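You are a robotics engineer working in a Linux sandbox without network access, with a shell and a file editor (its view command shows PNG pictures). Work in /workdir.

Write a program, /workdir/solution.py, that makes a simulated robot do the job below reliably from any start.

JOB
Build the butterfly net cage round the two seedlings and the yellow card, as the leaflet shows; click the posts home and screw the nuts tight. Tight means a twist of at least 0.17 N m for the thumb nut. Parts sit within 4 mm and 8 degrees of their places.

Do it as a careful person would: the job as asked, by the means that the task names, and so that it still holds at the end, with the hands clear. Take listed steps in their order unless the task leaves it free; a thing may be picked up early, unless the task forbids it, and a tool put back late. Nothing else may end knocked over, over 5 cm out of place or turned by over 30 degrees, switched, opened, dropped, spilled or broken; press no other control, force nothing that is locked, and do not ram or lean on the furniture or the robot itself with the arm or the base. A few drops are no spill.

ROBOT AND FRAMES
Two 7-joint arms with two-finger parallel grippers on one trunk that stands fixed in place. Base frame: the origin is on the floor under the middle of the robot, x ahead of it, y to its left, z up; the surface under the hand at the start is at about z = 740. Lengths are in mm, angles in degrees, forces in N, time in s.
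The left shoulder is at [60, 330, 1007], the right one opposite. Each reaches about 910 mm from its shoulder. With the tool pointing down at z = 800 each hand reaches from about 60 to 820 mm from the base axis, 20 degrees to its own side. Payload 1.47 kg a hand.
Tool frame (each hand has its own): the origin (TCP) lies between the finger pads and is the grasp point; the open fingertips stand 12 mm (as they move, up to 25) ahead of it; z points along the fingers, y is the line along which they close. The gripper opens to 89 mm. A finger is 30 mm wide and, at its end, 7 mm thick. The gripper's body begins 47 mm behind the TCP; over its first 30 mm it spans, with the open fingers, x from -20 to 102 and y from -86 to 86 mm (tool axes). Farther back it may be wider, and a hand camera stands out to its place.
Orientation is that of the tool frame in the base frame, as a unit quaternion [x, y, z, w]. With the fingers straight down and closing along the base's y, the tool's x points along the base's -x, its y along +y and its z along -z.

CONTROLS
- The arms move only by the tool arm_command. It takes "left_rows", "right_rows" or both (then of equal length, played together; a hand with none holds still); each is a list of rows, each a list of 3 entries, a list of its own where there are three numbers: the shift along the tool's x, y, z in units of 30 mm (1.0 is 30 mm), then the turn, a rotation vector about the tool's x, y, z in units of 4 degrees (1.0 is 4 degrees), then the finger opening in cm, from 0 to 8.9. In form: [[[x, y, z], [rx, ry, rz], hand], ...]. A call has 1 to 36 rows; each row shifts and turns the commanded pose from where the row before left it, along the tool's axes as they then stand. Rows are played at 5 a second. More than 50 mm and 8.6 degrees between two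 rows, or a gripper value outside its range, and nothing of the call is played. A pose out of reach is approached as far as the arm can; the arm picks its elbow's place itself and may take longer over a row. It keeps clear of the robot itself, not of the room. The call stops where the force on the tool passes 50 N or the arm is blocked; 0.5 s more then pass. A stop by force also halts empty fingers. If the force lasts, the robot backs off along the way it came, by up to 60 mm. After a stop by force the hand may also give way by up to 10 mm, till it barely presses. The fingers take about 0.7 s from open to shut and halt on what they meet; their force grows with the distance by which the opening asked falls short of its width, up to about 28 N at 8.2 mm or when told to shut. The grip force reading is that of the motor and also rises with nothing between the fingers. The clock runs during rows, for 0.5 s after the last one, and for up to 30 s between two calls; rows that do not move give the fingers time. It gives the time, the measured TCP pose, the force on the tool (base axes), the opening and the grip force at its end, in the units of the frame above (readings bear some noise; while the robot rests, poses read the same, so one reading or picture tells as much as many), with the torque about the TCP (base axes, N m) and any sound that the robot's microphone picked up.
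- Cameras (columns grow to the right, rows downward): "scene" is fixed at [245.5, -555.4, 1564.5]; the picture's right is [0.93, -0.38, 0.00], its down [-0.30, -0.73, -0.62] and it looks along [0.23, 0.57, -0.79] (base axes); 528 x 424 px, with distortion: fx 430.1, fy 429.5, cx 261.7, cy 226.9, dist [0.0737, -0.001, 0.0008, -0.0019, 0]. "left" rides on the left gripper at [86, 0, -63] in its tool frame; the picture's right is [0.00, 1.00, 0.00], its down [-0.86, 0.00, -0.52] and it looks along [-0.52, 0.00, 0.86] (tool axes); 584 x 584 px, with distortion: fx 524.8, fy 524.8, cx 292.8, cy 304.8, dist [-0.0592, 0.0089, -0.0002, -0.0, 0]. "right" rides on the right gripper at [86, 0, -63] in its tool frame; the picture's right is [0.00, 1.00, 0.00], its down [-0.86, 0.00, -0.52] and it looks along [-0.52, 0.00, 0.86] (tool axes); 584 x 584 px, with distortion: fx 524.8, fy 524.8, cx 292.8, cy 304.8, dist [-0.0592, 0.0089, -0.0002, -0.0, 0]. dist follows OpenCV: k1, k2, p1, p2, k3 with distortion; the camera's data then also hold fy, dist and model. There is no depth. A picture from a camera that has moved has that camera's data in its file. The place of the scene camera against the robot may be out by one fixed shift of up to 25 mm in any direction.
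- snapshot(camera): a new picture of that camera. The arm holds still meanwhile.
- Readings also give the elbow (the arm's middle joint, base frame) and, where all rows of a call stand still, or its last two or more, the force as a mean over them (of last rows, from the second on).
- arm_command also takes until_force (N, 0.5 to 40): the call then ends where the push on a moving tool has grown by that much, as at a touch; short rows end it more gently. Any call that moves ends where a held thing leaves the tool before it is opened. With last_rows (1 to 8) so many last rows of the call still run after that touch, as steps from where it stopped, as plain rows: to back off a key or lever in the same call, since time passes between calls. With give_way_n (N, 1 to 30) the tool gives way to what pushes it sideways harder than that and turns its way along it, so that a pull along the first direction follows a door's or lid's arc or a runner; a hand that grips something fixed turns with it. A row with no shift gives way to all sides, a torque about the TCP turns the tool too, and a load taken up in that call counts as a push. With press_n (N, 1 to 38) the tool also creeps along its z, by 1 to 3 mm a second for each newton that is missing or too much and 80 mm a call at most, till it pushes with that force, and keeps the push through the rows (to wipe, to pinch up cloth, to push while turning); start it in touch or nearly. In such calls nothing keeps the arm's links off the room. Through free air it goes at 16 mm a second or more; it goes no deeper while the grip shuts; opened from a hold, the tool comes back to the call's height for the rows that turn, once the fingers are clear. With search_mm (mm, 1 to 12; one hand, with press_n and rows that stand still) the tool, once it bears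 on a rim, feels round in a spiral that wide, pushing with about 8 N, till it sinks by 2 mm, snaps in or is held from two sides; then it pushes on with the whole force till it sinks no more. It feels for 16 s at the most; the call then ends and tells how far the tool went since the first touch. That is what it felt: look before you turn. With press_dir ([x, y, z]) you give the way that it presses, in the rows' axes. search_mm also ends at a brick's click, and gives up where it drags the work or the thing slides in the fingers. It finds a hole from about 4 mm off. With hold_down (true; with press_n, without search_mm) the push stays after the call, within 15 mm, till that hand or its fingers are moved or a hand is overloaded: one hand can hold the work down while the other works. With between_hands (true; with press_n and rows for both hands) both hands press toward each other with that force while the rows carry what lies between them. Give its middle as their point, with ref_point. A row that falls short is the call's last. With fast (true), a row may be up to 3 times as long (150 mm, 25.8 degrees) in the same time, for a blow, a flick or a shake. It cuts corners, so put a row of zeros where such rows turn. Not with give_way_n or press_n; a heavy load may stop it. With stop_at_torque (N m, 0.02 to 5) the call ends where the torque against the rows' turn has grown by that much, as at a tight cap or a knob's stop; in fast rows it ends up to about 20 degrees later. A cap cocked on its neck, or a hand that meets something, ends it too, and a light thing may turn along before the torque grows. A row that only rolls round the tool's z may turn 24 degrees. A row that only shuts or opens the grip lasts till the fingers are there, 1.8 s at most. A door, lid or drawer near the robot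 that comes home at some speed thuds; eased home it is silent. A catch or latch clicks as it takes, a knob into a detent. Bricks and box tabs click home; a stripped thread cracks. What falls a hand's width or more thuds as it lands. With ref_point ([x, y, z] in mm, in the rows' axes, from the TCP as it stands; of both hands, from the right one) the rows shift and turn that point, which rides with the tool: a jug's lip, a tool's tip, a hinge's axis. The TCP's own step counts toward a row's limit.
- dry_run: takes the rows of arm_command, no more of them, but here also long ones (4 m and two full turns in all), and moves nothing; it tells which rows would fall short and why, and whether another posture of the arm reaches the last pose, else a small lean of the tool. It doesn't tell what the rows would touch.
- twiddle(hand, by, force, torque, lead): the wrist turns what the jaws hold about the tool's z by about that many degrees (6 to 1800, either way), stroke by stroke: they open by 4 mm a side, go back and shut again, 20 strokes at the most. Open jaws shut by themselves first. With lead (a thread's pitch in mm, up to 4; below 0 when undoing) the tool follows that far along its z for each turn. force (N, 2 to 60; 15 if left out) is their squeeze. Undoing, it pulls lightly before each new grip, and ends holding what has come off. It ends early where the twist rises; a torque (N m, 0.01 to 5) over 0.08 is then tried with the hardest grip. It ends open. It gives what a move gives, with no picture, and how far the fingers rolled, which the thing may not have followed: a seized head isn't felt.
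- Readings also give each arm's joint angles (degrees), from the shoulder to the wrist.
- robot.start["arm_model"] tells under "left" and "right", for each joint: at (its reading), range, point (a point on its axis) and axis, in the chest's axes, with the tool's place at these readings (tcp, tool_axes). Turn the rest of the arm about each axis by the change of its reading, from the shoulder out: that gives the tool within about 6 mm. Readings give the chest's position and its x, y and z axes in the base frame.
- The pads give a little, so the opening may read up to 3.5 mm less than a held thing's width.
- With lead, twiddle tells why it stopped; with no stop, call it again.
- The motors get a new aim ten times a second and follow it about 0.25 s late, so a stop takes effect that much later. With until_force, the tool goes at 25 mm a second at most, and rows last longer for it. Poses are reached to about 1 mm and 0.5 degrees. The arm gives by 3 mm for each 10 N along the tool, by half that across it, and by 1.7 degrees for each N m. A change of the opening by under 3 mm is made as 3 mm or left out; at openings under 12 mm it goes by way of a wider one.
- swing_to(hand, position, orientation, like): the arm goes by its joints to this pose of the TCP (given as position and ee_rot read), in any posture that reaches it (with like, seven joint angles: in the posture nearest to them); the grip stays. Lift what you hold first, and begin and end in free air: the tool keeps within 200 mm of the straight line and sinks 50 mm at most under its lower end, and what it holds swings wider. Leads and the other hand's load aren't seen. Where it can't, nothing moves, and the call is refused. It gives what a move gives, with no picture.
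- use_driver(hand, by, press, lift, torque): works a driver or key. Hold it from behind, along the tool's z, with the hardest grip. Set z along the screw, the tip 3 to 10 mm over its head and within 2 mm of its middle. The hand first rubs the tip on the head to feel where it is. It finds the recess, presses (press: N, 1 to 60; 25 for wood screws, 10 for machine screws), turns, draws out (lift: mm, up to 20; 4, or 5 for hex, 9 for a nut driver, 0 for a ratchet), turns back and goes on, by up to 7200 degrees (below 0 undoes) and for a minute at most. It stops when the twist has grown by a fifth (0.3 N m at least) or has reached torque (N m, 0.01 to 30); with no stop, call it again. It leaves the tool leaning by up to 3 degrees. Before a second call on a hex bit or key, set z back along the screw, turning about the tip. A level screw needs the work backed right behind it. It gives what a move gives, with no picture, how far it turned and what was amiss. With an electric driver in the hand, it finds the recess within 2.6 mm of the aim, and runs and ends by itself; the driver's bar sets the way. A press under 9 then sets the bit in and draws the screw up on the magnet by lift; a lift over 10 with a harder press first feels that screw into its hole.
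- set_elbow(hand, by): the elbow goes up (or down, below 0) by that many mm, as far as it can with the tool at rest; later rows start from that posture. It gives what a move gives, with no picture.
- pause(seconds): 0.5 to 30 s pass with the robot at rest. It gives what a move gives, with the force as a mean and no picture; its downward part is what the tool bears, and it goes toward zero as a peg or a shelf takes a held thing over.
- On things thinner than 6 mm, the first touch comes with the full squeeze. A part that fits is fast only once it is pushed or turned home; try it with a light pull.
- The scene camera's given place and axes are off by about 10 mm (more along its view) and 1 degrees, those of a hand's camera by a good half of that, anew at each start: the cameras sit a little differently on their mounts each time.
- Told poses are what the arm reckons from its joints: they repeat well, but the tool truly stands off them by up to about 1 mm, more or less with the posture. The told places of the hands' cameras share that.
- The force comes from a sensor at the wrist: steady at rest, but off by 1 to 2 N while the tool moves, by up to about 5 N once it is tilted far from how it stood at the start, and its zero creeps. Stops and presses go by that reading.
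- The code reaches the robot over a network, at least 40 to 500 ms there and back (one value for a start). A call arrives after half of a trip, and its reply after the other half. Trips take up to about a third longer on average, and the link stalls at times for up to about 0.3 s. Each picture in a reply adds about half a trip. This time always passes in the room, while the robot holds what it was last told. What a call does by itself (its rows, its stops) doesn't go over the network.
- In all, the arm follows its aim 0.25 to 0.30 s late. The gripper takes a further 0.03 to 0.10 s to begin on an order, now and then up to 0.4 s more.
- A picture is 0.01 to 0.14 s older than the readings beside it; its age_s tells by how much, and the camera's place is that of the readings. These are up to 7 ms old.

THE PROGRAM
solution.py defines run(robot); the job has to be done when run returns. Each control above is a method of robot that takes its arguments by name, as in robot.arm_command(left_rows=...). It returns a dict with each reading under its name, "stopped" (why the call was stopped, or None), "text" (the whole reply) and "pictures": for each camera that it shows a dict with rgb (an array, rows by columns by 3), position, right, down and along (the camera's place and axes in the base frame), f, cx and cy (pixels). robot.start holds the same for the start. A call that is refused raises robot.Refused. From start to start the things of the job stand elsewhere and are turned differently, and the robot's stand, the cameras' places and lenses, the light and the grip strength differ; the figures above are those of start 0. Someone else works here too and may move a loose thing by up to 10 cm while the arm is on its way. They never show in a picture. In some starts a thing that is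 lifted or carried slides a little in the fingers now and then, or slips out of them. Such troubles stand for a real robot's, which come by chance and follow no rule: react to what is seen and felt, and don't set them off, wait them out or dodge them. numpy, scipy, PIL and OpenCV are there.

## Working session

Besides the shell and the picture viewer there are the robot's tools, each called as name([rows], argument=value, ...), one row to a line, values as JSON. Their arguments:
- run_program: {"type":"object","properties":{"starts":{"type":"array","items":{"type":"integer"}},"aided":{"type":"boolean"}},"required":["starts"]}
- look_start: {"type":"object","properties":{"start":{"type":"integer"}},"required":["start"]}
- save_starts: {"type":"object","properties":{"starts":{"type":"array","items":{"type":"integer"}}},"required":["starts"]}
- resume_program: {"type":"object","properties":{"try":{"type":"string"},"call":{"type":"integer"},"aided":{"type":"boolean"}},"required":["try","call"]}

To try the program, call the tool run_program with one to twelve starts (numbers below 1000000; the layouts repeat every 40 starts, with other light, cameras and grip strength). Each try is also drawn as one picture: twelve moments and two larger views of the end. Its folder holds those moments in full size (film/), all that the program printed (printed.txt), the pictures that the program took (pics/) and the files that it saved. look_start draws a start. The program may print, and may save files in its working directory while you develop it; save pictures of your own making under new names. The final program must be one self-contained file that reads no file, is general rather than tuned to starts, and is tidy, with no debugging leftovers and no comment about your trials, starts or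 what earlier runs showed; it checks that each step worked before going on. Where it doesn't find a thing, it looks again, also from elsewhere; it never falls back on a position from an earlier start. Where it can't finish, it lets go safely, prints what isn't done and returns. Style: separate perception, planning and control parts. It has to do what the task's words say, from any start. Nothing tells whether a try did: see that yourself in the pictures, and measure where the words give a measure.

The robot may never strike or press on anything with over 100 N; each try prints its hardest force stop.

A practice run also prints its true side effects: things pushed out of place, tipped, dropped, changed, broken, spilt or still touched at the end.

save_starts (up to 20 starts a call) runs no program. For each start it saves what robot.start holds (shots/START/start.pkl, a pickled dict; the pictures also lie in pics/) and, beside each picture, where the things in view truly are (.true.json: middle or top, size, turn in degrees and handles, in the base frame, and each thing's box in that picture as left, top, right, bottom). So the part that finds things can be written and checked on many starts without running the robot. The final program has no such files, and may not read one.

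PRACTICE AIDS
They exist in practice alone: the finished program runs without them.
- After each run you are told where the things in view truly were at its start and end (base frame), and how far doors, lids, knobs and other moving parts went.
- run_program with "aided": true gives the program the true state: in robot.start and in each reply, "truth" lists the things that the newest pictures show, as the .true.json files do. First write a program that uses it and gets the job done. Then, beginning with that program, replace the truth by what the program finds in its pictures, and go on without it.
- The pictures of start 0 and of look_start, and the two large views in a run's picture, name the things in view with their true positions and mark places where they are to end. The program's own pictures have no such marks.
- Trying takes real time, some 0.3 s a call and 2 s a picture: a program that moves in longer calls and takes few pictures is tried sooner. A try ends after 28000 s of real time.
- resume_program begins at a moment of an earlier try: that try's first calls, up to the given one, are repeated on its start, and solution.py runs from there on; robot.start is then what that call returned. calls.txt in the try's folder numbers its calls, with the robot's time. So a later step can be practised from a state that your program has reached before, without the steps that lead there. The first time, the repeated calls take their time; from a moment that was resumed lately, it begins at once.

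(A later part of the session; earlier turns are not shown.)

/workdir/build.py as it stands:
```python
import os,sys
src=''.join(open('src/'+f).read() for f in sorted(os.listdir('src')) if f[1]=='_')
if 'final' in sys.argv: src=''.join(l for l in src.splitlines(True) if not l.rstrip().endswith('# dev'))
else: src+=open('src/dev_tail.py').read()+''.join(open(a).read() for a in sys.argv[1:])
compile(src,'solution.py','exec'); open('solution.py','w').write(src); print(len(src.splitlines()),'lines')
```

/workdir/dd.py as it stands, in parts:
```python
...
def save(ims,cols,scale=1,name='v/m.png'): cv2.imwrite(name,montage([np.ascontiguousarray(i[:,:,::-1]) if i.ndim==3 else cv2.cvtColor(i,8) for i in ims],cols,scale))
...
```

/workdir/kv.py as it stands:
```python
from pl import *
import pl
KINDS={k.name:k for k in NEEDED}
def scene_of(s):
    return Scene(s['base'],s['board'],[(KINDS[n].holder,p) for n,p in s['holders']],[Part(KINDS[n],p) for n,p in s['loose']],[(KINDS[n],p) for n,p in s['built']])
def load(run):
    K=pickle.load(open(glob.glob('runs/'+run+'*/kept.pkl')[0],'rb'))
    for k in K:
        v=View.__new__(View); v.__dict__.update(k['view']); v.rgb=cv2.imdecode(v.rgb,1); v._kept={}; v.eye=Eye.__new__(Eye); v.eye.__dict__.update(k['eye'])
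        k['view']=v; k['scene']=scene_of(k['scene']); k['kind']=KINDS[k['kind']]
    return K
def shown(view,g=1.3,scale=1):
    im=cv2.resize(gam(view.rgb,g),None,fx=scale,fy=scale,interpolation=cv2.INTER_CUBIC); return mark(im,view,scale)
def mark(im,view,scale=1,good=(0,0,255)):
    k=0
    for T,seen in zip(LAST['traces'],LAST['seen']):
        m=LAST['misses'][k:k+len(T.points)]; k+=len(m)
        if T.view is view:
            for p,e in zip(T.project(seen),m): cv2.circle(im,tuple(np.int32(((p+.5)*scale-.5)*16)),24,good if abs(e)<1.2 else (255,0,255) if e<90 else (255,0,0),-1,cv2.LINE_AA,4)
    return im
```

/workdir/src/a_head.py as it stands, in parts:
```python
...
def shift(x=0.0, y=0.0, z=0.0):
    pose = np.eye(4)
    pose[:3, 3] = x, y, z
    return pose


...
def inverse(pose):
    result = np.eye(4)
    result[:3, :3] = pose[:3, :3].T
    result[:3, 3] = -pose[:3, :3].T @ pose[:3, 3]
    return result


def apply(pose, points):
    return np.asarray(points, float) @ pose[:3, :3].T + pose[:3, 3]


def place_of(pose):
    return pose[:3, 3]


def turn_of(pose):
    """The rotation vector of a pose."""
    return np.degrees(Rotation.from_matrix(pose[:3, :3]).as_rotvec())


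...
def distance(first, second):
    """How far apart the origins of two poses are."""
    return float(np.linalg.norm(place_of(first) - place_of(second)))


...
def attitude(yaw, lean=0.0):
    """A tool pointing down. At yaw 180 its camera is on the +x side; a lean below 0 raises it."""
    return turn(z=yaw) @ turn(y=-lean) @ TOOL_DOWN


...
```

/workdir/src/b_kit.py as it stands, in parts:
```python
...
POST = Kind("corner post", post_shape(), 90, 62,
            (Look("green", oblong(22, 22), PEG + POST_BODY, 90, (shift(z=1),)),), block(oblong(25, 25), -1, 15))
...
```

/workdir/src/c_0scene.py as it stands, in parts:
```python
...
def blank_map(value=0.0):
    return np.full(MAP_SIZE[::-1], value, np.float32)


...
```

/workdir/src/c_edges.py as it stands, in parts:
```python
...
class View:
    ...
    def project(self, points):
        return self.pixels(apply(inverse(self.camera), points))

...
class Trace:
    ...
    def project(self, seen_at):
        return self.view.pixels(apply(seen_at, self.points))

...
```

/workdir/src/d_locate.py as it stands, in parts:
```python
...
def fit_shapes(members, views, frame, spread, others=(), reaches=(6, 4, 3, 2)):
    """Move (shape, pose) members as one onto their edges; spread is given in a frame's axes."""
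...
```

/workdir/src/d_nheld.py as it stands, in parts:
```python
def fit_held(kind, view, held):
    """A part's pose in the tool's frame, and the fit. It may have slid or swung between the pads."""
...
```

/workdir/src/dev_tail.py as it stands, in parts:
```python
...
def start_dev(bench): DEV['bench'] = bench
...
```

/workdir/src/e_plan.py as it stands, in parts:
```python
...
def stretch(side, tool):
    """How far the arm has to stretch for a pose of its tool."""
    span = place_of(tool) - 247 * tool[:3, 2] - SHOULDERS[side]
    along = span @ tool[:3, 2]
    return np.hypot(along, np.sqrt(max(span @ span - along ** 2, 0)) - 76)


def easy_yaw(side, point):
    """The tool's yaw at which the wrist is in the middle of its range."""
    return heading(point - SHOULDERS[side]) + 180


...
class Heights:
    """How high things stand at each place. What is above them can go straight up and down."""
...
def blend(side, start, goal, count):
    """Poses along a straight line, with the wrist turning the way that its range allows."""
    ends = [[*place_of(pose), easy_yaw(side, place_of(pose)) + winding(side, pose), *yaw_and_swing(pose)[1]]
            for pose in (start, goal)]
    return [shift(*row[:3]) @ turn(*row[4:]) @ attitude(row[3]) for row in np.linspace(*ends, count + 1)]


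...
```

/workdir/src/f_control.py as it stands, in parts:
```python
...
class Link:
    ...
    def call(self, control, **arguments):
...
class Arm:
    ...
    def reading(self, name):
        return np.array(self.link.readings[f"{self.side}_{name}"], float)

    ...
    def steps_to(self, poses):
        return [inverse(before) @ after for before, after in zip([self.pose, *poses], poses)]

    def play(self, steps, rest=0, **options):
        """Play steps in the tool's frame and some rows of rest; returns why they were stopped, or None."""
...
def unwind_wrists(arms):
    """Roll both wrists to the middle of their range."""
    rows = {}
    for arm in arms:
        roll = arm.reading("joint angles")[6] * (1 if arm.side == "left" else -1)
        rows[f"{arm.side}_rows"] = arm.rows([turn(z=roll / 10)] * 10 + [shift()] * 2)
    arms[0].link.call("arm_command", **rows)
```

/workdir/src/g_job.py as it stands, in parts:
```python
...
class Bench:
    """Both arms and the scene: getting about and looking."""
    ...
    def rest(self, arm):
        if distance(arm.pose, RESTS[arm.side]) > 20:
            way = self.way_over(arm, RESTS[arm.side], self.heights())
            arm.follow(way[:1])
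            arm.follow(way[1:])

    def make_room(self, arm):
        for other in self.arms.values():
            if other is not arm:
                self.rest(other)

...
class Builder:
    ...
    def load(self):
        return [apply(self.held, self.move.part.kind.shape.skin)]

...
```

```bash
cd /workdir && echo == 22; grep -v -E "found|calibrated| cage " runs/021_start22/log.txt | cut -c1-200 | tail -n 38; echo == 29;  grep -v -E "found|calibrated| cage " runs/021_start29/log.txt | cut -c1-200 | tail -n 24; echo == 0;  grep -v -E "calibrated| cage " runs/021_start0/log.txt | cut -c1-200 | tail -n 58
```

```text
== 22
#178 t302 examined corner post [0.87/38] [-0.3  0.3  0. ] [ 0.   0.  -1.1]
#185 t314 gripped 22.10 [-0.4  0.5  0.1] [ 0.  -0.3  0.5]
#189 t321 held [0.80/20] [-0.  -0.7 -0.4] [-0.3  0.   0. ] 22.10
#196 t333 lowered 1.71 [-0.5  0.3  0.6] [-0.3  0.2  1.7]
#197 t338    reply arm_command snap stopped in row 20 (right hand): the force on the tool changed by as much as was asked; the commanded pose now lies on the row's line, as far along as the tool got
#197 t338 pushed -4.49 [-2.8  0.5  1.3] 1
#203 t346 seated corner post [1.00/47] [-0.   0.6 -1.3] [ 0.4 -0.  -0.2]
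#206 t353 take corner post left -0.10 [ 379.3 -239.9  835.4] 90.49 [ 0. -0.  0.]
#210 t363 examined corner post [1.00/43] [ 0.2 -0.8  0. ] [ 0.   0.  -0.6]
#216 t373 gripped 22.10 [-0.3  0.   0.8] [-0.4 -0.  -0. ]
#220 t381 held [0.80/20] [-0.1  1.3 -0.1] [ 0.3  0.  -0. ] 22.10
#225 t390 lowered 2.04 [-0.2 -0.2  1.1] [ 0.3 -0.   2. ]
#226 t395    reply arm_command snap stopped in row 20 (left hand): the force on the tool changed by as much as was asked; the commanded pose now lies on the row's line, as far along as the tool got
#226 t395 pushed -3.96 [-0.9  0.5 -0.5] 1
#232 t402 seated corner post [1.00/46] [-0.   0.3 -0.9] [ 0.3 -0.   0.2]
#233 t402 take corner post left 0.10 [ 379.4 -308.5  835.7] 89.42 [-8.   0.1  0. ]
#237 t410 examined corner post [0.94/37] [-0.1 -0.4  0. ] [0.  0.  0.6]
#243 t420 gripped 22.10 [ 0.  -0.4  0.7] [0.4 0.1 0.1]
#247 t427 held [0.76/15] [-0.1  0.1 -0.1] [0.  0.1 0. ] 22.10
#254 t438 lowered 2.02 [-0.2  0.   1.5] [ 0.7 -0.3  2. ]
#255 t443    reply arm_command snap stopped in row 16 (left hand): the force on the tool changed by as much as was asked; the commanded pose now lies on the row's line, as far along as the tool got
#255 t443 pushed 0.92 [-0.8  1.   1.6] 1
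#261 t450 seated corner post [0.95/36] [ 0.3 -0.2 -0.6] [-0.1 -0.5 -0.1]
#264 t460 take corner post right -0.10 [ 379.6 -369.5  835.4] 179.04 [ 0. -0.  0.]
#268 t466 examined corner post [1.00/43] [ 0.6 -0.2  0. ] [0.  0.  1.6]
#283 t488 gripped 22.10 [-0.4  0.8  0.3] [ 0.4 -0.2 -0.1]
#287 t495 held [0.77/18] [-2.6 -0.1 -0.2] [-0.1  0.9 -0. ] 22.10
#294 t506 lowered 9.15 [-0.2  0.8  0. ] [0.  0.5 9.1]
#295 t524 searched 5.25 [5.1 0.6 5.2]
#297 t528 pushed 3.65 [-1.2 -0.4  9.8] 0
#298 t530    reply arm_command None stopped in row 6 (right hand): the force on the tool passed its limit at 50 N (the readings are from after the stop); the commanded pose is now the measured one
#298 t530 pressed 1.05 [0.2 1.1 0.6] 0
#299 t532    reply arm_command None stopped in row 6 (right hand): the force on the tool passed its limit at 50 N (the readings are from after the stop); the commanded pose is now the measured one
#299 t532 pressed -3.45 [0.  0.6 0.6] 0
#308 t550 lowered -3.44 [0.  0.8 0.2] [-0.2  0.5 -3.4]
#310 t551 take corner post right 0.20 [ 380.2 -369.7  835.4] 90.61 [ 0. -0.  0.]
#315 t560 examined corner post [0.35/17] [-2.2 -3.2  0. ] [ 0.   0.  -0.3]
#323 t574 examined twice corner post [0.11/10] [ 1.4 -3.   0. ] 0.00
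== 29
#286 t444    reply arm_command snap stopped in row 15 (left hand): the force on the tool changed by as much as was asked; the commanded pose now lies on the row's line, as far along as the tool got
#286 t444 pushed -0.85 [-1.3  2.5  2.5] 1
#292 t450 seated corner post [1.00/46] [ 0.4 -0.  -1.4] [-0.1 -0.1 -0. ]
#295 t458 take corner post right -0.20 [ 379.2 -384.7  835.2] -179.73 [ 0. -0.  0.]
#299 t463 examined corner post [1.00/43] [ 0.7 -0.4  0. ] [ 0.   0.  -0.1]
#309 t476 gripped 22.00 [ 0.5 -0.2  0.5] [ 0.5 -0.5  0.5]
#313 t483 held [0.78/19] [-1.1  0.1 -0. ] [ 0.1  0.2 -0. ] 22.00
#315 t487 lowered 1.26 [0.2 0.5 2.5] [0.4 0.5 1.3]
#316 t490    reply arm_command snap stopped in row 16 (right hand): the force on the tool passed its limit at 62 N (the readings are from after the stop); the commanded pose is now the measured one
#316 t490 pushed -4.84 [-0.7  0.7  1.7] 1
#322 t497 seated corner post [1.00/47] [-0.4  0.1 -1.1] [0.1 0.2 0.4]
#323 t497 take short panel right 0.30 [ 463.7 -254.8  857.3] -89.91 [ 0. -0.  0.]
#327 t502 examined short panel [1.00/54] [ 1.2 -0.8  0. ] [0. 0. 0.]
#338 t517 gripped 4.00 [ 0.3 -0.2  0.3] [-0.4  0.1  0.1]
#342 t525 held [1.00/19] [ 0.6 -0.   0.4] [ 0.  -0.4 -0. ] 4.00
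#344 t533 lowered -0.02 [ 0.3 -0.3  0.9] [ 0.5  0.7 -0. ]
#350 t539 seated short panel [1.00/37] [-0.1 -0.   0. ] [ 0.  -0.  -0.1]
#351 t539 take short panel right 0.40 [ 518.6 -254.6  857.3] -89.85 [ 0. -0.  0.]
#355 t546 examined short panel [1.00/54] [ 1.3 -0.9  0. ] [ 0.   0.  -0.1]
#360 t554 gripped 4.00 [ 0.4 -0.1  0.4] [ 0.4 -0.1  0.3]
#362 t556    reply arm_command None stopped in row 1 (right hand): the held thing left the tool; the commanded pose is now the measured one
#522 t852 take short panel left 0.10 [306.8 477.6 847.3] 179.83 [ 0. -0.  0.]
#526 t858 examined short panel [0.13/7] [ 2.  -3.3  0. ] [0.  0.  0.3]
#534 t869 examined twice short panel [0.24/28] [ 4.1 -2.3  0. ] 0.00
== 0
#404 t625 lowered -0.84 [0.  0.  2.2] [ 0.8 -0.  -0.8]
#409 t630 seated long panel [0.90/75] [ 0.1 -0.2 -0.1] [ 0.3  0.1 -0. ]
#410 t630 take long panel right 0.50 [ 629.2 -271.6  857. ] -89.90 [ 0. -0.  0.]
#414 t636 examined long panel [1.00/84] [ 0.9 -1.   0. ] [ 0.   0.  -0.1]
#423 t647 gripped 4.00 [ 0.   0.1 -0.1] [-0.5  0.1  0. ]
#427 t654 held [0.87/24] [0.4 0.  0.4] [-0.  -0.5 -0. ] 4.00
#434 t667 lowered -0.61 [-1.1 -0.1  3.8] [ 0.3  0.7 -0.6]
#439 t672 seated long panel [1.00/63] [-0.  -0.2  0.9] [ 0.3 -0.   0.1]
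#446 t687 take roof left 0.00 [578.7 255.7 794.3] 149.97 [ 0. -0.  0.]
#450 t693 examined roof [0.99/279] [ 1.5 -1.   0. ] [ 0.   0.  -0.1]
#460 t706 gripped 24.80 [-0.5  0.   0.3] [-0.   0.1  0.3]
#462 t708    reply arm_command thud stopped in row 7 (left hand): the held thing left the tool; the commanded pose is now the measured one
#483 t749 found roof [571.2 213.1 759. ] 0
#488 t756 take roof left 0.00 [571.2 213.1 794.3] 153.33 [ 0. -0.  0.]
#492 t761 examined roof [0.99/288] [0.1 0.4 0. ] [ 0.  0. -0.]
#502 t774 gripped 24.80 [-0.2  0.1 -0.1] [-0.1  0.6  0.6]
#506 t780 held [0.87/79] [ 0.  -0.2 -0.4] [ 0.2 -0.1 -0.1] 24.80
#513 t790 lowered 1.58 [-0.5  0.3  0.6] [ 0.9 -0.   1.6]
#518 t795 seated roof [0.97/274] [-0.  -0.   0.2] [-0. -0. -0.]
#521 t810 take thumb nut right -0.30 [342.  187.9 777.3] -126.00 [ 0. -0.  0.]
#525 t819 examined thumb nut [0.93/41] [ 1.  -1.6  0. ] [0. 0. 0.]
#540 t837 gripped 24.80 [0.4 0.6 0.1] [-0.2  0.1  0.1]
#544 t842 held [0.60/19] [0.4 0.6 0.8] [ 0.5 -0.3  0. ] 24.80
#551 t852 lowered 8.15 [0.2 0.2 0.5] [-0.9 -0.2  8.2]
#552 t854    reply arm_command None stopped in row 2 (right hand): it sank and bears again, or is held from two sides; the commanded pose is now the measured one
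#552 t854 searched 2.85 [-0.9 -0.4  2.9]
#559 t861 seated thumb nut [0.87/38] [-0.7  1.2  2.1] [-0.3 -0.2  0. ]
#560 t861 take thumb nut right -0.10 [354.  -99.  777.3] -108.00 [-0. -0.  0.]
#564 t872 examined thumb nut [0.87/39] [ 1.6 -0.9  0. ] [0. 0. 0.]
#574 t885 gripped 24.80 [0.3 0.4 0.5] [ 0.1 -0.3 -0.4]
#578 t892 held [0.60/20] [0.1 0.  0.4] [-0.  0.  0.] 24.80
#585 t901 lowered 8.16 [-0.6  0.5 -0.2] [0.2 0.7 8.2]
#586 t905    reply arm_command None stopped in row 2 (right hand): it sank and bears again, or is held from two sides; the commanded pose is now the measured one
#586 t905 searched 2.56 [-1.  -0.7  2.6]
#593 t912 seated thumb nut [0.90/40] [0.6 0.4 2.6] [-0.3  0.1  0. ]
#596 t921 take thumb nut left 0.20 [440.7 369.9 777.3] 180.00 [ 0. -0.  0.]
#600 t928 examined thumb nut [0.98/44] [ 1.2 -1.1  0. ] [0. 0. 0.]
#609 t939 gripped 24.80 [-0.3  0.   0.2] [-0.3  0.2 -0.1]
#613 t946 held [0.52/16] [-0.3  0.  -0.5] [ 0.  -1.2  0. ] 24.80
#618 t953 lowered 4.42 [-0.2  0.2  0.3] [-0.8  0.4  4.4]
#624 t959 seated thumb nut [0.56/23] [-4.1  8.4  1.6] [-0.2 -0.1  0. ]
#625 t959 take thumb nut left -0.20 [393.7 393.  777.3] -162.00 [ 0. -0.  0.]
#629 t966 examined thumb nut [0.93/42] [ 1.2 -1.3  0. ] [0. 0. 0.]
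#639 t979 gripped 24.80 [0.1 0.3 0.7] [0.3 0.3 0.5]
#641 t981    reply arm_command None stopped in row 5 (left hand): the held thing left the tool; the commanded pose is now the measured one
#690 t1080 found thumb nut [399.7 355.5 758. ] 0
#691 t1080 take thumb nut left -0.20 [399.7 355.5 777.3] 180.00 [ 0. -0.  0.]
#695 t1088 examined thumb nut [0.95/42] [ 0.4 -0.4  0. ] [0. 0. 0.]
#706 t1102 gripped 24.40 [-0.4  0.2  0.5] [ 0.1 -0.1  0.2]
#708 t1105    reply arm_command None stopped in row 7 (left hand): the held thing left the tool; the commanded pose is now the measured one
#717 t1119 found thumb nut [410.2 273.5 758. ] 0
#718 t1119 take thumb nut left -0.20 [410.2 273.5 777.3] 162.00 [ 0. -0.  0.]
#722 t1128 examined thumb nut [0.90/40] [-0.5  0.1  0. ] [0. 0. 0.]
#733 t1142 gripped 23.20 [-0.8  0.1  0.4] [0.2 0.5 0.6]
#737 t1148 held [0.69/20] [-0.1  0.1 -0.8] [-0.  -0.1 -0. ] 23.20
#744 t1157 lowered 12.81 [-0.8  0.1  0.9] [ 0.5  0.2 12.8]
#745 t1164    reply arm_command None stopped in row 2 (left hand): it sank and bears again, or is held from two sides; the commanded pose is now the measured one
#745 t1164 searched 5.41 [-3.7 -2.7  5.4]
```

```bash
cd /workdir && sed -n '356,372p' runs/021_start29/calls.txt; ls runs/021_start29/pics | sed -n '30,60p' | tr '\n' ' '; python3 - <<'EOF'
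import pickle,numpy as np
s=pickle.load(open('shots/0/start.pkl','rb')); m=s['arm_model']
for side in m:
    print(side); 
    for k,v in (m[side].items() if isinstance(m[side],dict) else enumerate(m[side])): print('  ',k,v)
print(s['text'][-1500:])
EOF
cat reach.py | head -60
```

```text
356 547.8 s arm_command
357 550.7 s arm_command
358 551.8 s arm_command
359 552.9 s arm_command
360 554.3 s arm_command
361 555.3 s arm_command
362 556.0 s arm_command
363 557.5 s arm_command
364 557.7 s dry_run
365 564.8 s arm_command
366 565.9 s arm_command
367 566.0 s snapshot
368 566.3 s dry_run
369 570.2 s arm_command
370 571.3 s arm_command
371 571.5 s snapshot
372 572.5 s dry_run
074_left.png 078_left.json 078_left.png 083_left.json 083_left.png 088_left.json 088_left.png 097_right.json 097_right.png 113_right.json 113_right.png 127_right.json 127_right.png 135_left.json 135_left.png 147_left.json 147_left.png 162_left.json 162_left.png 168_left.json 168_left.png 172_left.json 172_left.png 184_left.json 184_left.png 201_right.json 201_right.png 214_right.json 214_right.png 228_right.json 228_right.png left
   at [57.16, -10.88, -27.19, 111.86, -5.06, 77.92, -148.55]
   range [[-175.0, 175.0], [-116.0, 118.0], [-175.0, 175.0], [-3.0, 181.0], [-175.0, 175.0], [-95.0, 178.0], [-175.0, 175.0]]
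   point [[60.0, 330.0, 0.0], [60.0, 330.0, 0.0], [30.0, 376.5, 287.7], [75.0, 351.0, 296.5], [378.1, 173.6, 300.2], [378.1, 173.6, 300.2], [442.9, 134.0, 203.1]]
   axis [[0.0, 0.0, -1.0], [0.8402, 0.5422, 0.0], [0.1024, -0.1586, -0.982], [0.504, 0.8594, -0.0863], [-0.8341, 0.5102, 0.2098], [0.5218, 0.853, 0.0], [0.0005, -0.0003, 1.0]]
   slides [False, False, False, False, False, False, False]
   tcp [442.8, 134.0, 53.3]
   tool_axes [[-1.0, 0.0001, 0.0005], [0.0001, 1.0, 0.0003], [-0.0005, 0.0003, -1.0]]
right
   at [75.56, -39.27, -43.21, 124.21, -25.76, 86.9, -139.02]
   range [[-175.0, 175.0], [-116.0, 118.0], [-175.0, 175.0], [-3.0, 181.0], [-175.0, 175.0], [-95.0, 178.0], [-175.0, 175.0]]
   point [[60.0, -330.0, 0.0], [60.0, -330.0, 0.0], [13.7, -509.6, 226.8], [55.9, -489.9, 251.0], [338.9, -288.4, 302.4], [338.9, -288.4, 302.4], [396.3, -238.5, 205.4]]
   axis [[0.0, 0.0, 1.0], [-0.9684, 0.2494, 0.0], [-0.1579, -0.613, 0.7741], [-0.5736, 0.6951, 0.4334], [0.7535, 0.6553, -0.0537], [-0.6562, 0.7546, -0.0006], [0.0007, -0.0002, -1.0]]
   slides [False, False, False, False, False, False, False]
   tcp [396.4, -238.6, 55.6]
   tool_axes [[-1.0, -0.0006, -0.0007], [-0.0006, 1.0, -0.0002], [0.0007, -0.0002, -1.0]]
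t: 0.0
left_position: [442.8, 134.2, 1060.3]
left_ee_rot: [0.0, 1.0, 0.0, 0.0]
left_force: [0.0, 0.1, 0.0]
left_moment: [-0.01, 0.01, 0.0]
left_grip_width: 88.8
left_grip_force: 0.1
left_joint angles: [57.2, -10.9, -27.2, 111.9, -5.1, 77.9, -148.5]
left_elbow: [74.9, 351.1, 1304.0]
right_position: [396.4, -238.5, 1062.5]
right_ee_rot: [-0.001, 1.0, 0.0, 0.0]
right_force: [0.0, 0.0, 0.0]
right_moment: [0.0, -0.01, 0.0]
right_grip_width: 88.8
right_grip_force: 0.0
right_joint angles: [75.6, -39.3, -43.2, 124.2, -25.8, 86.9, -139.0]
right_elbow: [56.0, -489.9, 1258.0]
chest position: [0.1, 0.1, 1007.3]
chest axes: [[1.0, 0.0004, 0.0], [-0.0004, 1.0, 0.0], [0.0, 0.0, 1.0]]
from lib1 import *
def W(side,p,R):
    z=R[:,2]; F=np.array(p)-247*z-[60,330*side,1007.3]; a=F@z; b=np.sqrt(F@F-a*a)
    return np.hypot(a,b-76)
def best(side,pts,yaws,lim=640,offs=(0,),fw=(0,)):
    for lean in range(0,81,5):
      for o in offs:
       for e in fw:
        for sg in (1,-1):
            ok=[]
            for (p,yw) in pts:
                ok.append(min(W(side,np.array(p)+Rz(y)@[o*s,0,0],Ry(-e)@att(y,lean*sg)) for y in yw for s in (1,))<lim)
            if all(ok): return '%3d o%d'%(lean*sg,o)+(' e%d'%e if e else '')
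    return ' no'
for bx in (614,664):
  for by in (-70,-20,30,80,130):
    print('base',bx,by)
    for side in (-1,1):
        n='RL'[side>0]
        s=' %s pick: '%n
        s+='card'+best(side,[((bx-25,by-365,860),(90,270))],0)
        s+=' posts'+','.join(best(side,[((bx-135,by-170-65*k,880),(0,90,180,270))],0) for k in range(4))
        s+=' short'+','.join(best(side,[((bx+d,by-235,880),(90,270))],0) for d in (-50,5))
        s+=' long'+','.join(best(side,[((bx+d,by-270,870),(90,270))],0,offs=(0,-40,40),fw=(0,)) for d in (60,115))+'/'+best(side,[((bx+115,by-270,870),(90,270))],0,fw=(3,))
        print(s)
        s=' %s place: '%n
        s+='card'+best(side,[((bx,by,860),(0,180))],0)
        s+=' posts'+','.join(best(side,[((bx+a,by+b,885),(0,90,180,270))],0) for a in (-60,60) for b in (-95,95))
        s+=' short'+','.join(best(side,[((bx,by+d,985),(0,180))],0) for d in (-95,95))
        s+=' long'+','.join(best(side,[((bx+d,by,985),(90,270))],0,offs=(0,-40,40)) for d in (-60,60))
        s+=' nuts'+','.join(best(side,[((bx+a,by+b,915),range(0,360,15))],0,lim=644) for a in (-60,60) for b in (-95,95))
        print(s)
```

View /workdir/runs/021_start29/film.png

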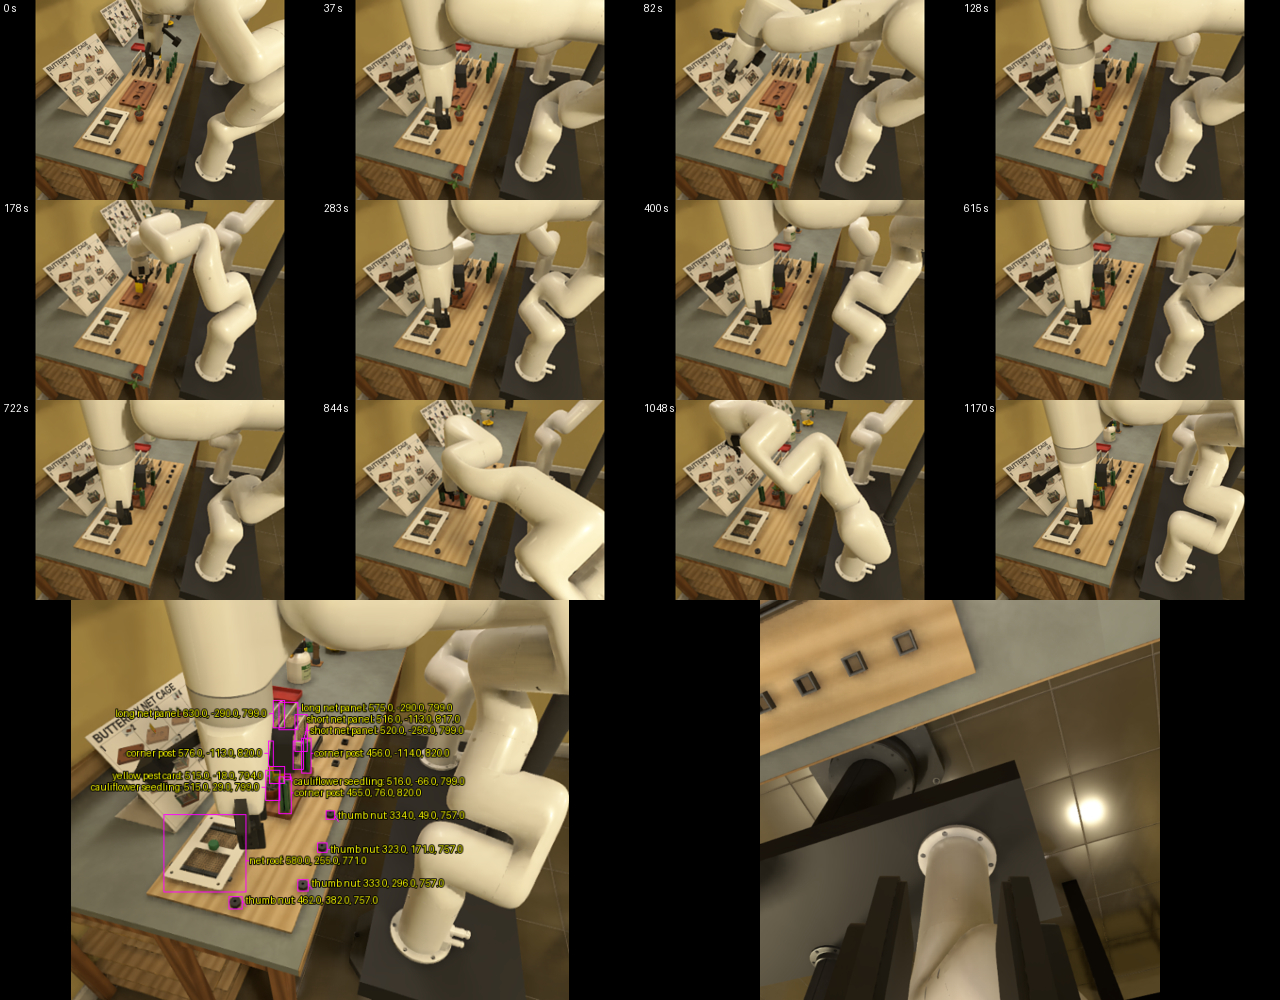

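```bash
cd /workdir && cat > x1.py <<'EOF'

def run(robot):
    b=Bench(robot); start_dev(b); unwind_wrists(list(b.arms.values()))
    H=Heights(blank_map(800))
    def tour(arm,s):
        for p in ((640,-236,950),(664,130,950),(380,-90,950),(577,174,980),(330,-100,900),(700,-300,950),(380,-380,920),(515,80,1000),(330,-430,1150)):
            p=np.array(p)*[1,s,1]; T=shift(*p)@attitude(easy_yaw(arm.side,p))
            if stretch(arm.side,T)>640: T=shift(*p)@attitude(easy_yaw(arm.side,p),-20)
            st=arm.play(arm.steps_to(blend(arm.side,arm.pose,T,int(distance(arm.pose,T)/40)+6)[1:]))
            print(arm.side[0],p,arm.reading('joint angles').round(),arm.reading('elbow').round(),round(distance(arm.pose,T)))
    for side,s in (('right',1),('left',-1)):
        arm=b.arms[side]; b.make_room(arm); b.rest(arm); print(arm.reading('joint angles'))
        if side=='right': tour(arm,s)
        P=arm.pose
        try:
            r=b.link.call('swing_to',hand=side,position=place_of(P).tolist(),orientation=Rotation.from_matrix(P[:3,:3]).as_quat().tolist(),like=[0,-20,0,90,0,100,0]); print('swung',arm.reading('joint angles'),arm.reading('elbow'),r['stopped'],r['t'])
        except Mishap as e: print(e)
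        tour(arm,s)
EOF
python3 build.py x1.py
```

```text
1801 lines
```

run_program(starts=[1], aided=true)

```text
start 1: the program ran to its end; ended at 135 s after 34 calls; force stops 0; side effects: none; picture: runs/022_start1/film.png
truly, at the start (base frame, mm): yellow pest card middle [639.0, -235.0, 789.0], turned -90.0 degrees; cauliflower seedling middle [589.0, 320.0, 794.0], turned -90.0 degrees; cauliflower seedling middle [589.0, 410.0, 794.0], turned -50.0 degrees; long net panel middle [779.0, -140.0, 799.0], turned -90.0 degrees; long net panel middle [724.0, -140.0, 799.0], turned -90.0 degrees; short net panel middle [669.0, -105.0, 799.0], turned -90.0 degrees; short net panel middle [614.0, -105.0, 799.0], turned -90.0 degrees; net roof middle [729.0, 405.0, 771.0], turned -90.0 degrees; corner post middle [529.0, -40.0, 814.0], turned -90.0 degrees; corner post middle [529.0, -105.0, 814.0], turned -90.0 degrees; corner post middle [529.0, -170.0, 814.0], turned -90.0 degrees; corner post middle [529.0, -235.0, 814.0], turned -90.0 degrees; thumb nut middle [513.0, 444.0, 757.0], turned -8.0 degrees; thumb nut middle [459.0, 513.0, 750.0], turned 51.0 degrees; thumb nut middle [592.0, 499.0, 757.0], turned 8.0 degrees; thumb nut middle [456.0, 188.0, 747.0], turned -133.0 degrees
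truly, at the end (base frame, mm): yellow pest card middle [639.0, -235.0, 789.0], turned -90.0 degrees; cauliflower seedling middle [589.0, 320.0, 794.0], turned -90.0 degrees; cauliflower seedling middle [589.0, 410.0, 794.0], turned -50.0 degrees; long net panel middle [779.0, -140.0, 799.0], turned -90.0 degrees; long net panel middle [724.0, -140.0, 799.0], turned -90.0 degrees; short net panel middle [669.0, -105.0, 799.0], turned -90.0 degrees; short net panel middle [614.0, -105.0, 799.0], turned -90.0 degrees; net roof middle [729.0, 405.0, 771.0], turned -90.0 degrees; corner post middle [529.0, -40.0, 814.0], turned -90.0 degrees; corner post middle [529.0, -105.0, 814.0], turned -90.0 degrees; corner post middle [529.0, -170.0, 814.0], turned -90.0 degrees; corner post middle [529.0, -235.0, 814.0], turned -90.0 degrees; thumb nut middle [513.0, 444.0, 757.0], turned -8.0 degrees; thumb nut middle [459.0, 513.0, 750.0], turned 51.0 degrees; thumb nut middle [592.0, 499.0, 757.0], turned 8.0 degrees; thumb nut middle [456.0, 188.0, 747.0], turned -133.0 degrees
[ 113.9   40.9 -153.8  116.7   17.5  100.5  -22.3]
r [ 640 -236  950] [ 145.  -38. -119.   86.  -34.   76.   20.] [ 253. -407. 1220.] 2
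r [664 130 950] [176. -71. -91.  65. -80.  82.  28.] [ 341. -299. 1100.] 62
r [380 -90 950] [132. -69. -67. 128. -60.  94.  48.] [ 274. -497. 1129.] 2
r [577 174 980] [ 67.  42. -37.  68.  29.  58. -14.] [ 177. -132. 1196.] 1
r [ 330 -100  900] [ 85. -24. -44. 146. -20.  53.  16.] [  89. -416. 1291.] 3
r [ 700 -300  950] [ 33.  46. -51.  68.  34.  81. -17.] [ 278. -239. 1188.] 1
r [ 380 -380  920] [ 120.   39. -133.  148.   31.   63.  -26.] [  17. -176. 1258.] 0
r [ 515   80 1000] [ 79.  43. -61.  70.  36.  87. -19.] [ 147. -126. 1205.] 2
r [ 330 -430 1150] [ 123.   38. -158.  117.   14.   99.  -18.] [   1. -201. 1269.] 3
swung [ 14.4 -37.6 -21.1 117.  -12.7  98.4  15.4] [ -71.1 -383.  1269.1] None 56.6
r [ 640 -236  950] [ 23.  24. -17.  89.   7.  68.  -5.] [ 219. -279. 1253.] 2
r [664 130 950] [40. 48. -6. 56.  6. 56. -2.] [ 255. -170. 1165.] 2
r [380 -90 950] [ 43. -12.  -6. 133.  -2.  60.   1.] [  55. -342. 1304.] 2
r [577 174 980] [47. 37. -5. 70.  4. 53. -2.] [ 210. -173. 1211.] 1
r [ 330 -100  900] [ 48. -17.  -8. 146.  -3.  51.   2.] [  41. -362. 1302.] 1
r [ 700 -300  950] [ 19.  38. -25.  69.  15.  76.  -8.] [ 273. -281. 1209.] 1
r [ 380 -380  920] [ 21. -29. -28. 150. -16.  58.  13.] [ -27. -390. 1285.] 1
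r [ 515   80 1000] [47. 29. -7. 72.  3. 79. -2.] [ 193. -198. 1238.] 2
r [ 330 -430 1150] [ 22. -40. -25. 117. -16. 100.  20.] [ -73. -409. 1261.] 3
[ 16.7 -36.6 -28.2 113.9 -16.6  98.9  10.8]
swung [  3.4 -33.2 -20.8 114.4 -11.3  96.9   4.4] [ -58.   356.2 1279.1] None 96.5
l [640 236 950] [16. 24. -9. 88.  4. 68. -2.] [ 222.  291. 1254.] 1
l [ 664 -130  950] [36. 48.  2. 57. -2. 56.  1.] [ 263.  181. 1166.] 1
l [380  90 950] [ 36. -12.   1. 133.   0.  59.   0.] [  50.  335. 1304.] 2
l [ 577 -174  980] [41. 37.  5. 70. -4. 54.  2.] [ 222.  185. 1210.] 1
l [330 100 900] [ 38. -17.   2. 146.   1.  51.  -0.] [  31.  351. 1302.] 1
l [700 300 950] [ 12.  37. -14.  70.   9.  75.  -5.] [ 273.  298. 1212.] 0
l [380 380 920] [ 12. -28. -20. 150. -11.  56.  10.] [ -25.  367. 1290.] 2
l [ 515  -80 1000] [38. 29.  5. 72. -2. 79.  2.] [ 205.  210. 1238.] 2
l [ 330  430 1150] [ 13. -38. -20. 117. -12.  99.  16.] [ -72.  380. 1269.] 3
```

```bash
cd /workdir && python3 - <<'EOF'
from kv import *
ims=[]
for r in ('021_start22','021_start14'):
    K=load(r)
    for k in [k for k in K if k['tag']=='hover' and k['kind'] is POST][:4]:
        v=k['view']; P=v.tool@k['held']; fit_shapes([(POST.shape,P)],[v],v.tool,[.001]*6,reaches=(3,))
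        im=shown(v,scale=4); c=np.int32(v.project(apply(P,[0,0,8]))*4); ims.append(im[c[1]-170:c[1]+330,c[0]-190:c[0]+190])
        h,f=fit_held(POST,v,k['held']); D=h@inverse(k['held']); print(r,k['call'],apply(h,[0,0,0])-apply(k['held'],[0,0,0]),turn_of(D),f.share)
save(ims,4)
EOF
```

```text
021_start22 189 [0.72 0.04 0.38] [-0.03  0.29 -0.01] 0.8008888163066538
021_start22 220 [-1.33  0.08  0.09] [-0.05 -0.26  0.  ] 0.8004835728727362
021_start22 247 [-0.16  0.14  0.13] [-0.08 -0.02 -0.02] 0.755502790991745
021_start22 287 [-2.63  0.12  0.2 ] [-0.07 -0.87  0.01] 0.7702247895680143
021_start14 205 [0.64 0.08 0.52] [-0.07  0.38  0.01] 0.8160849863984673
021_start14 241 [-1.99  0.33  0.26] [-0.16 -0.76  0.01] 0.7834559822264082
021_start14 284 [-0.03 -0.09  0.83] [0.04 0.4  0.  ] 0.816477915999601
021_start14 318 [-2.11  0.21  0.52] [-0.14 -0.79  0.02] 0.785403706720446
```

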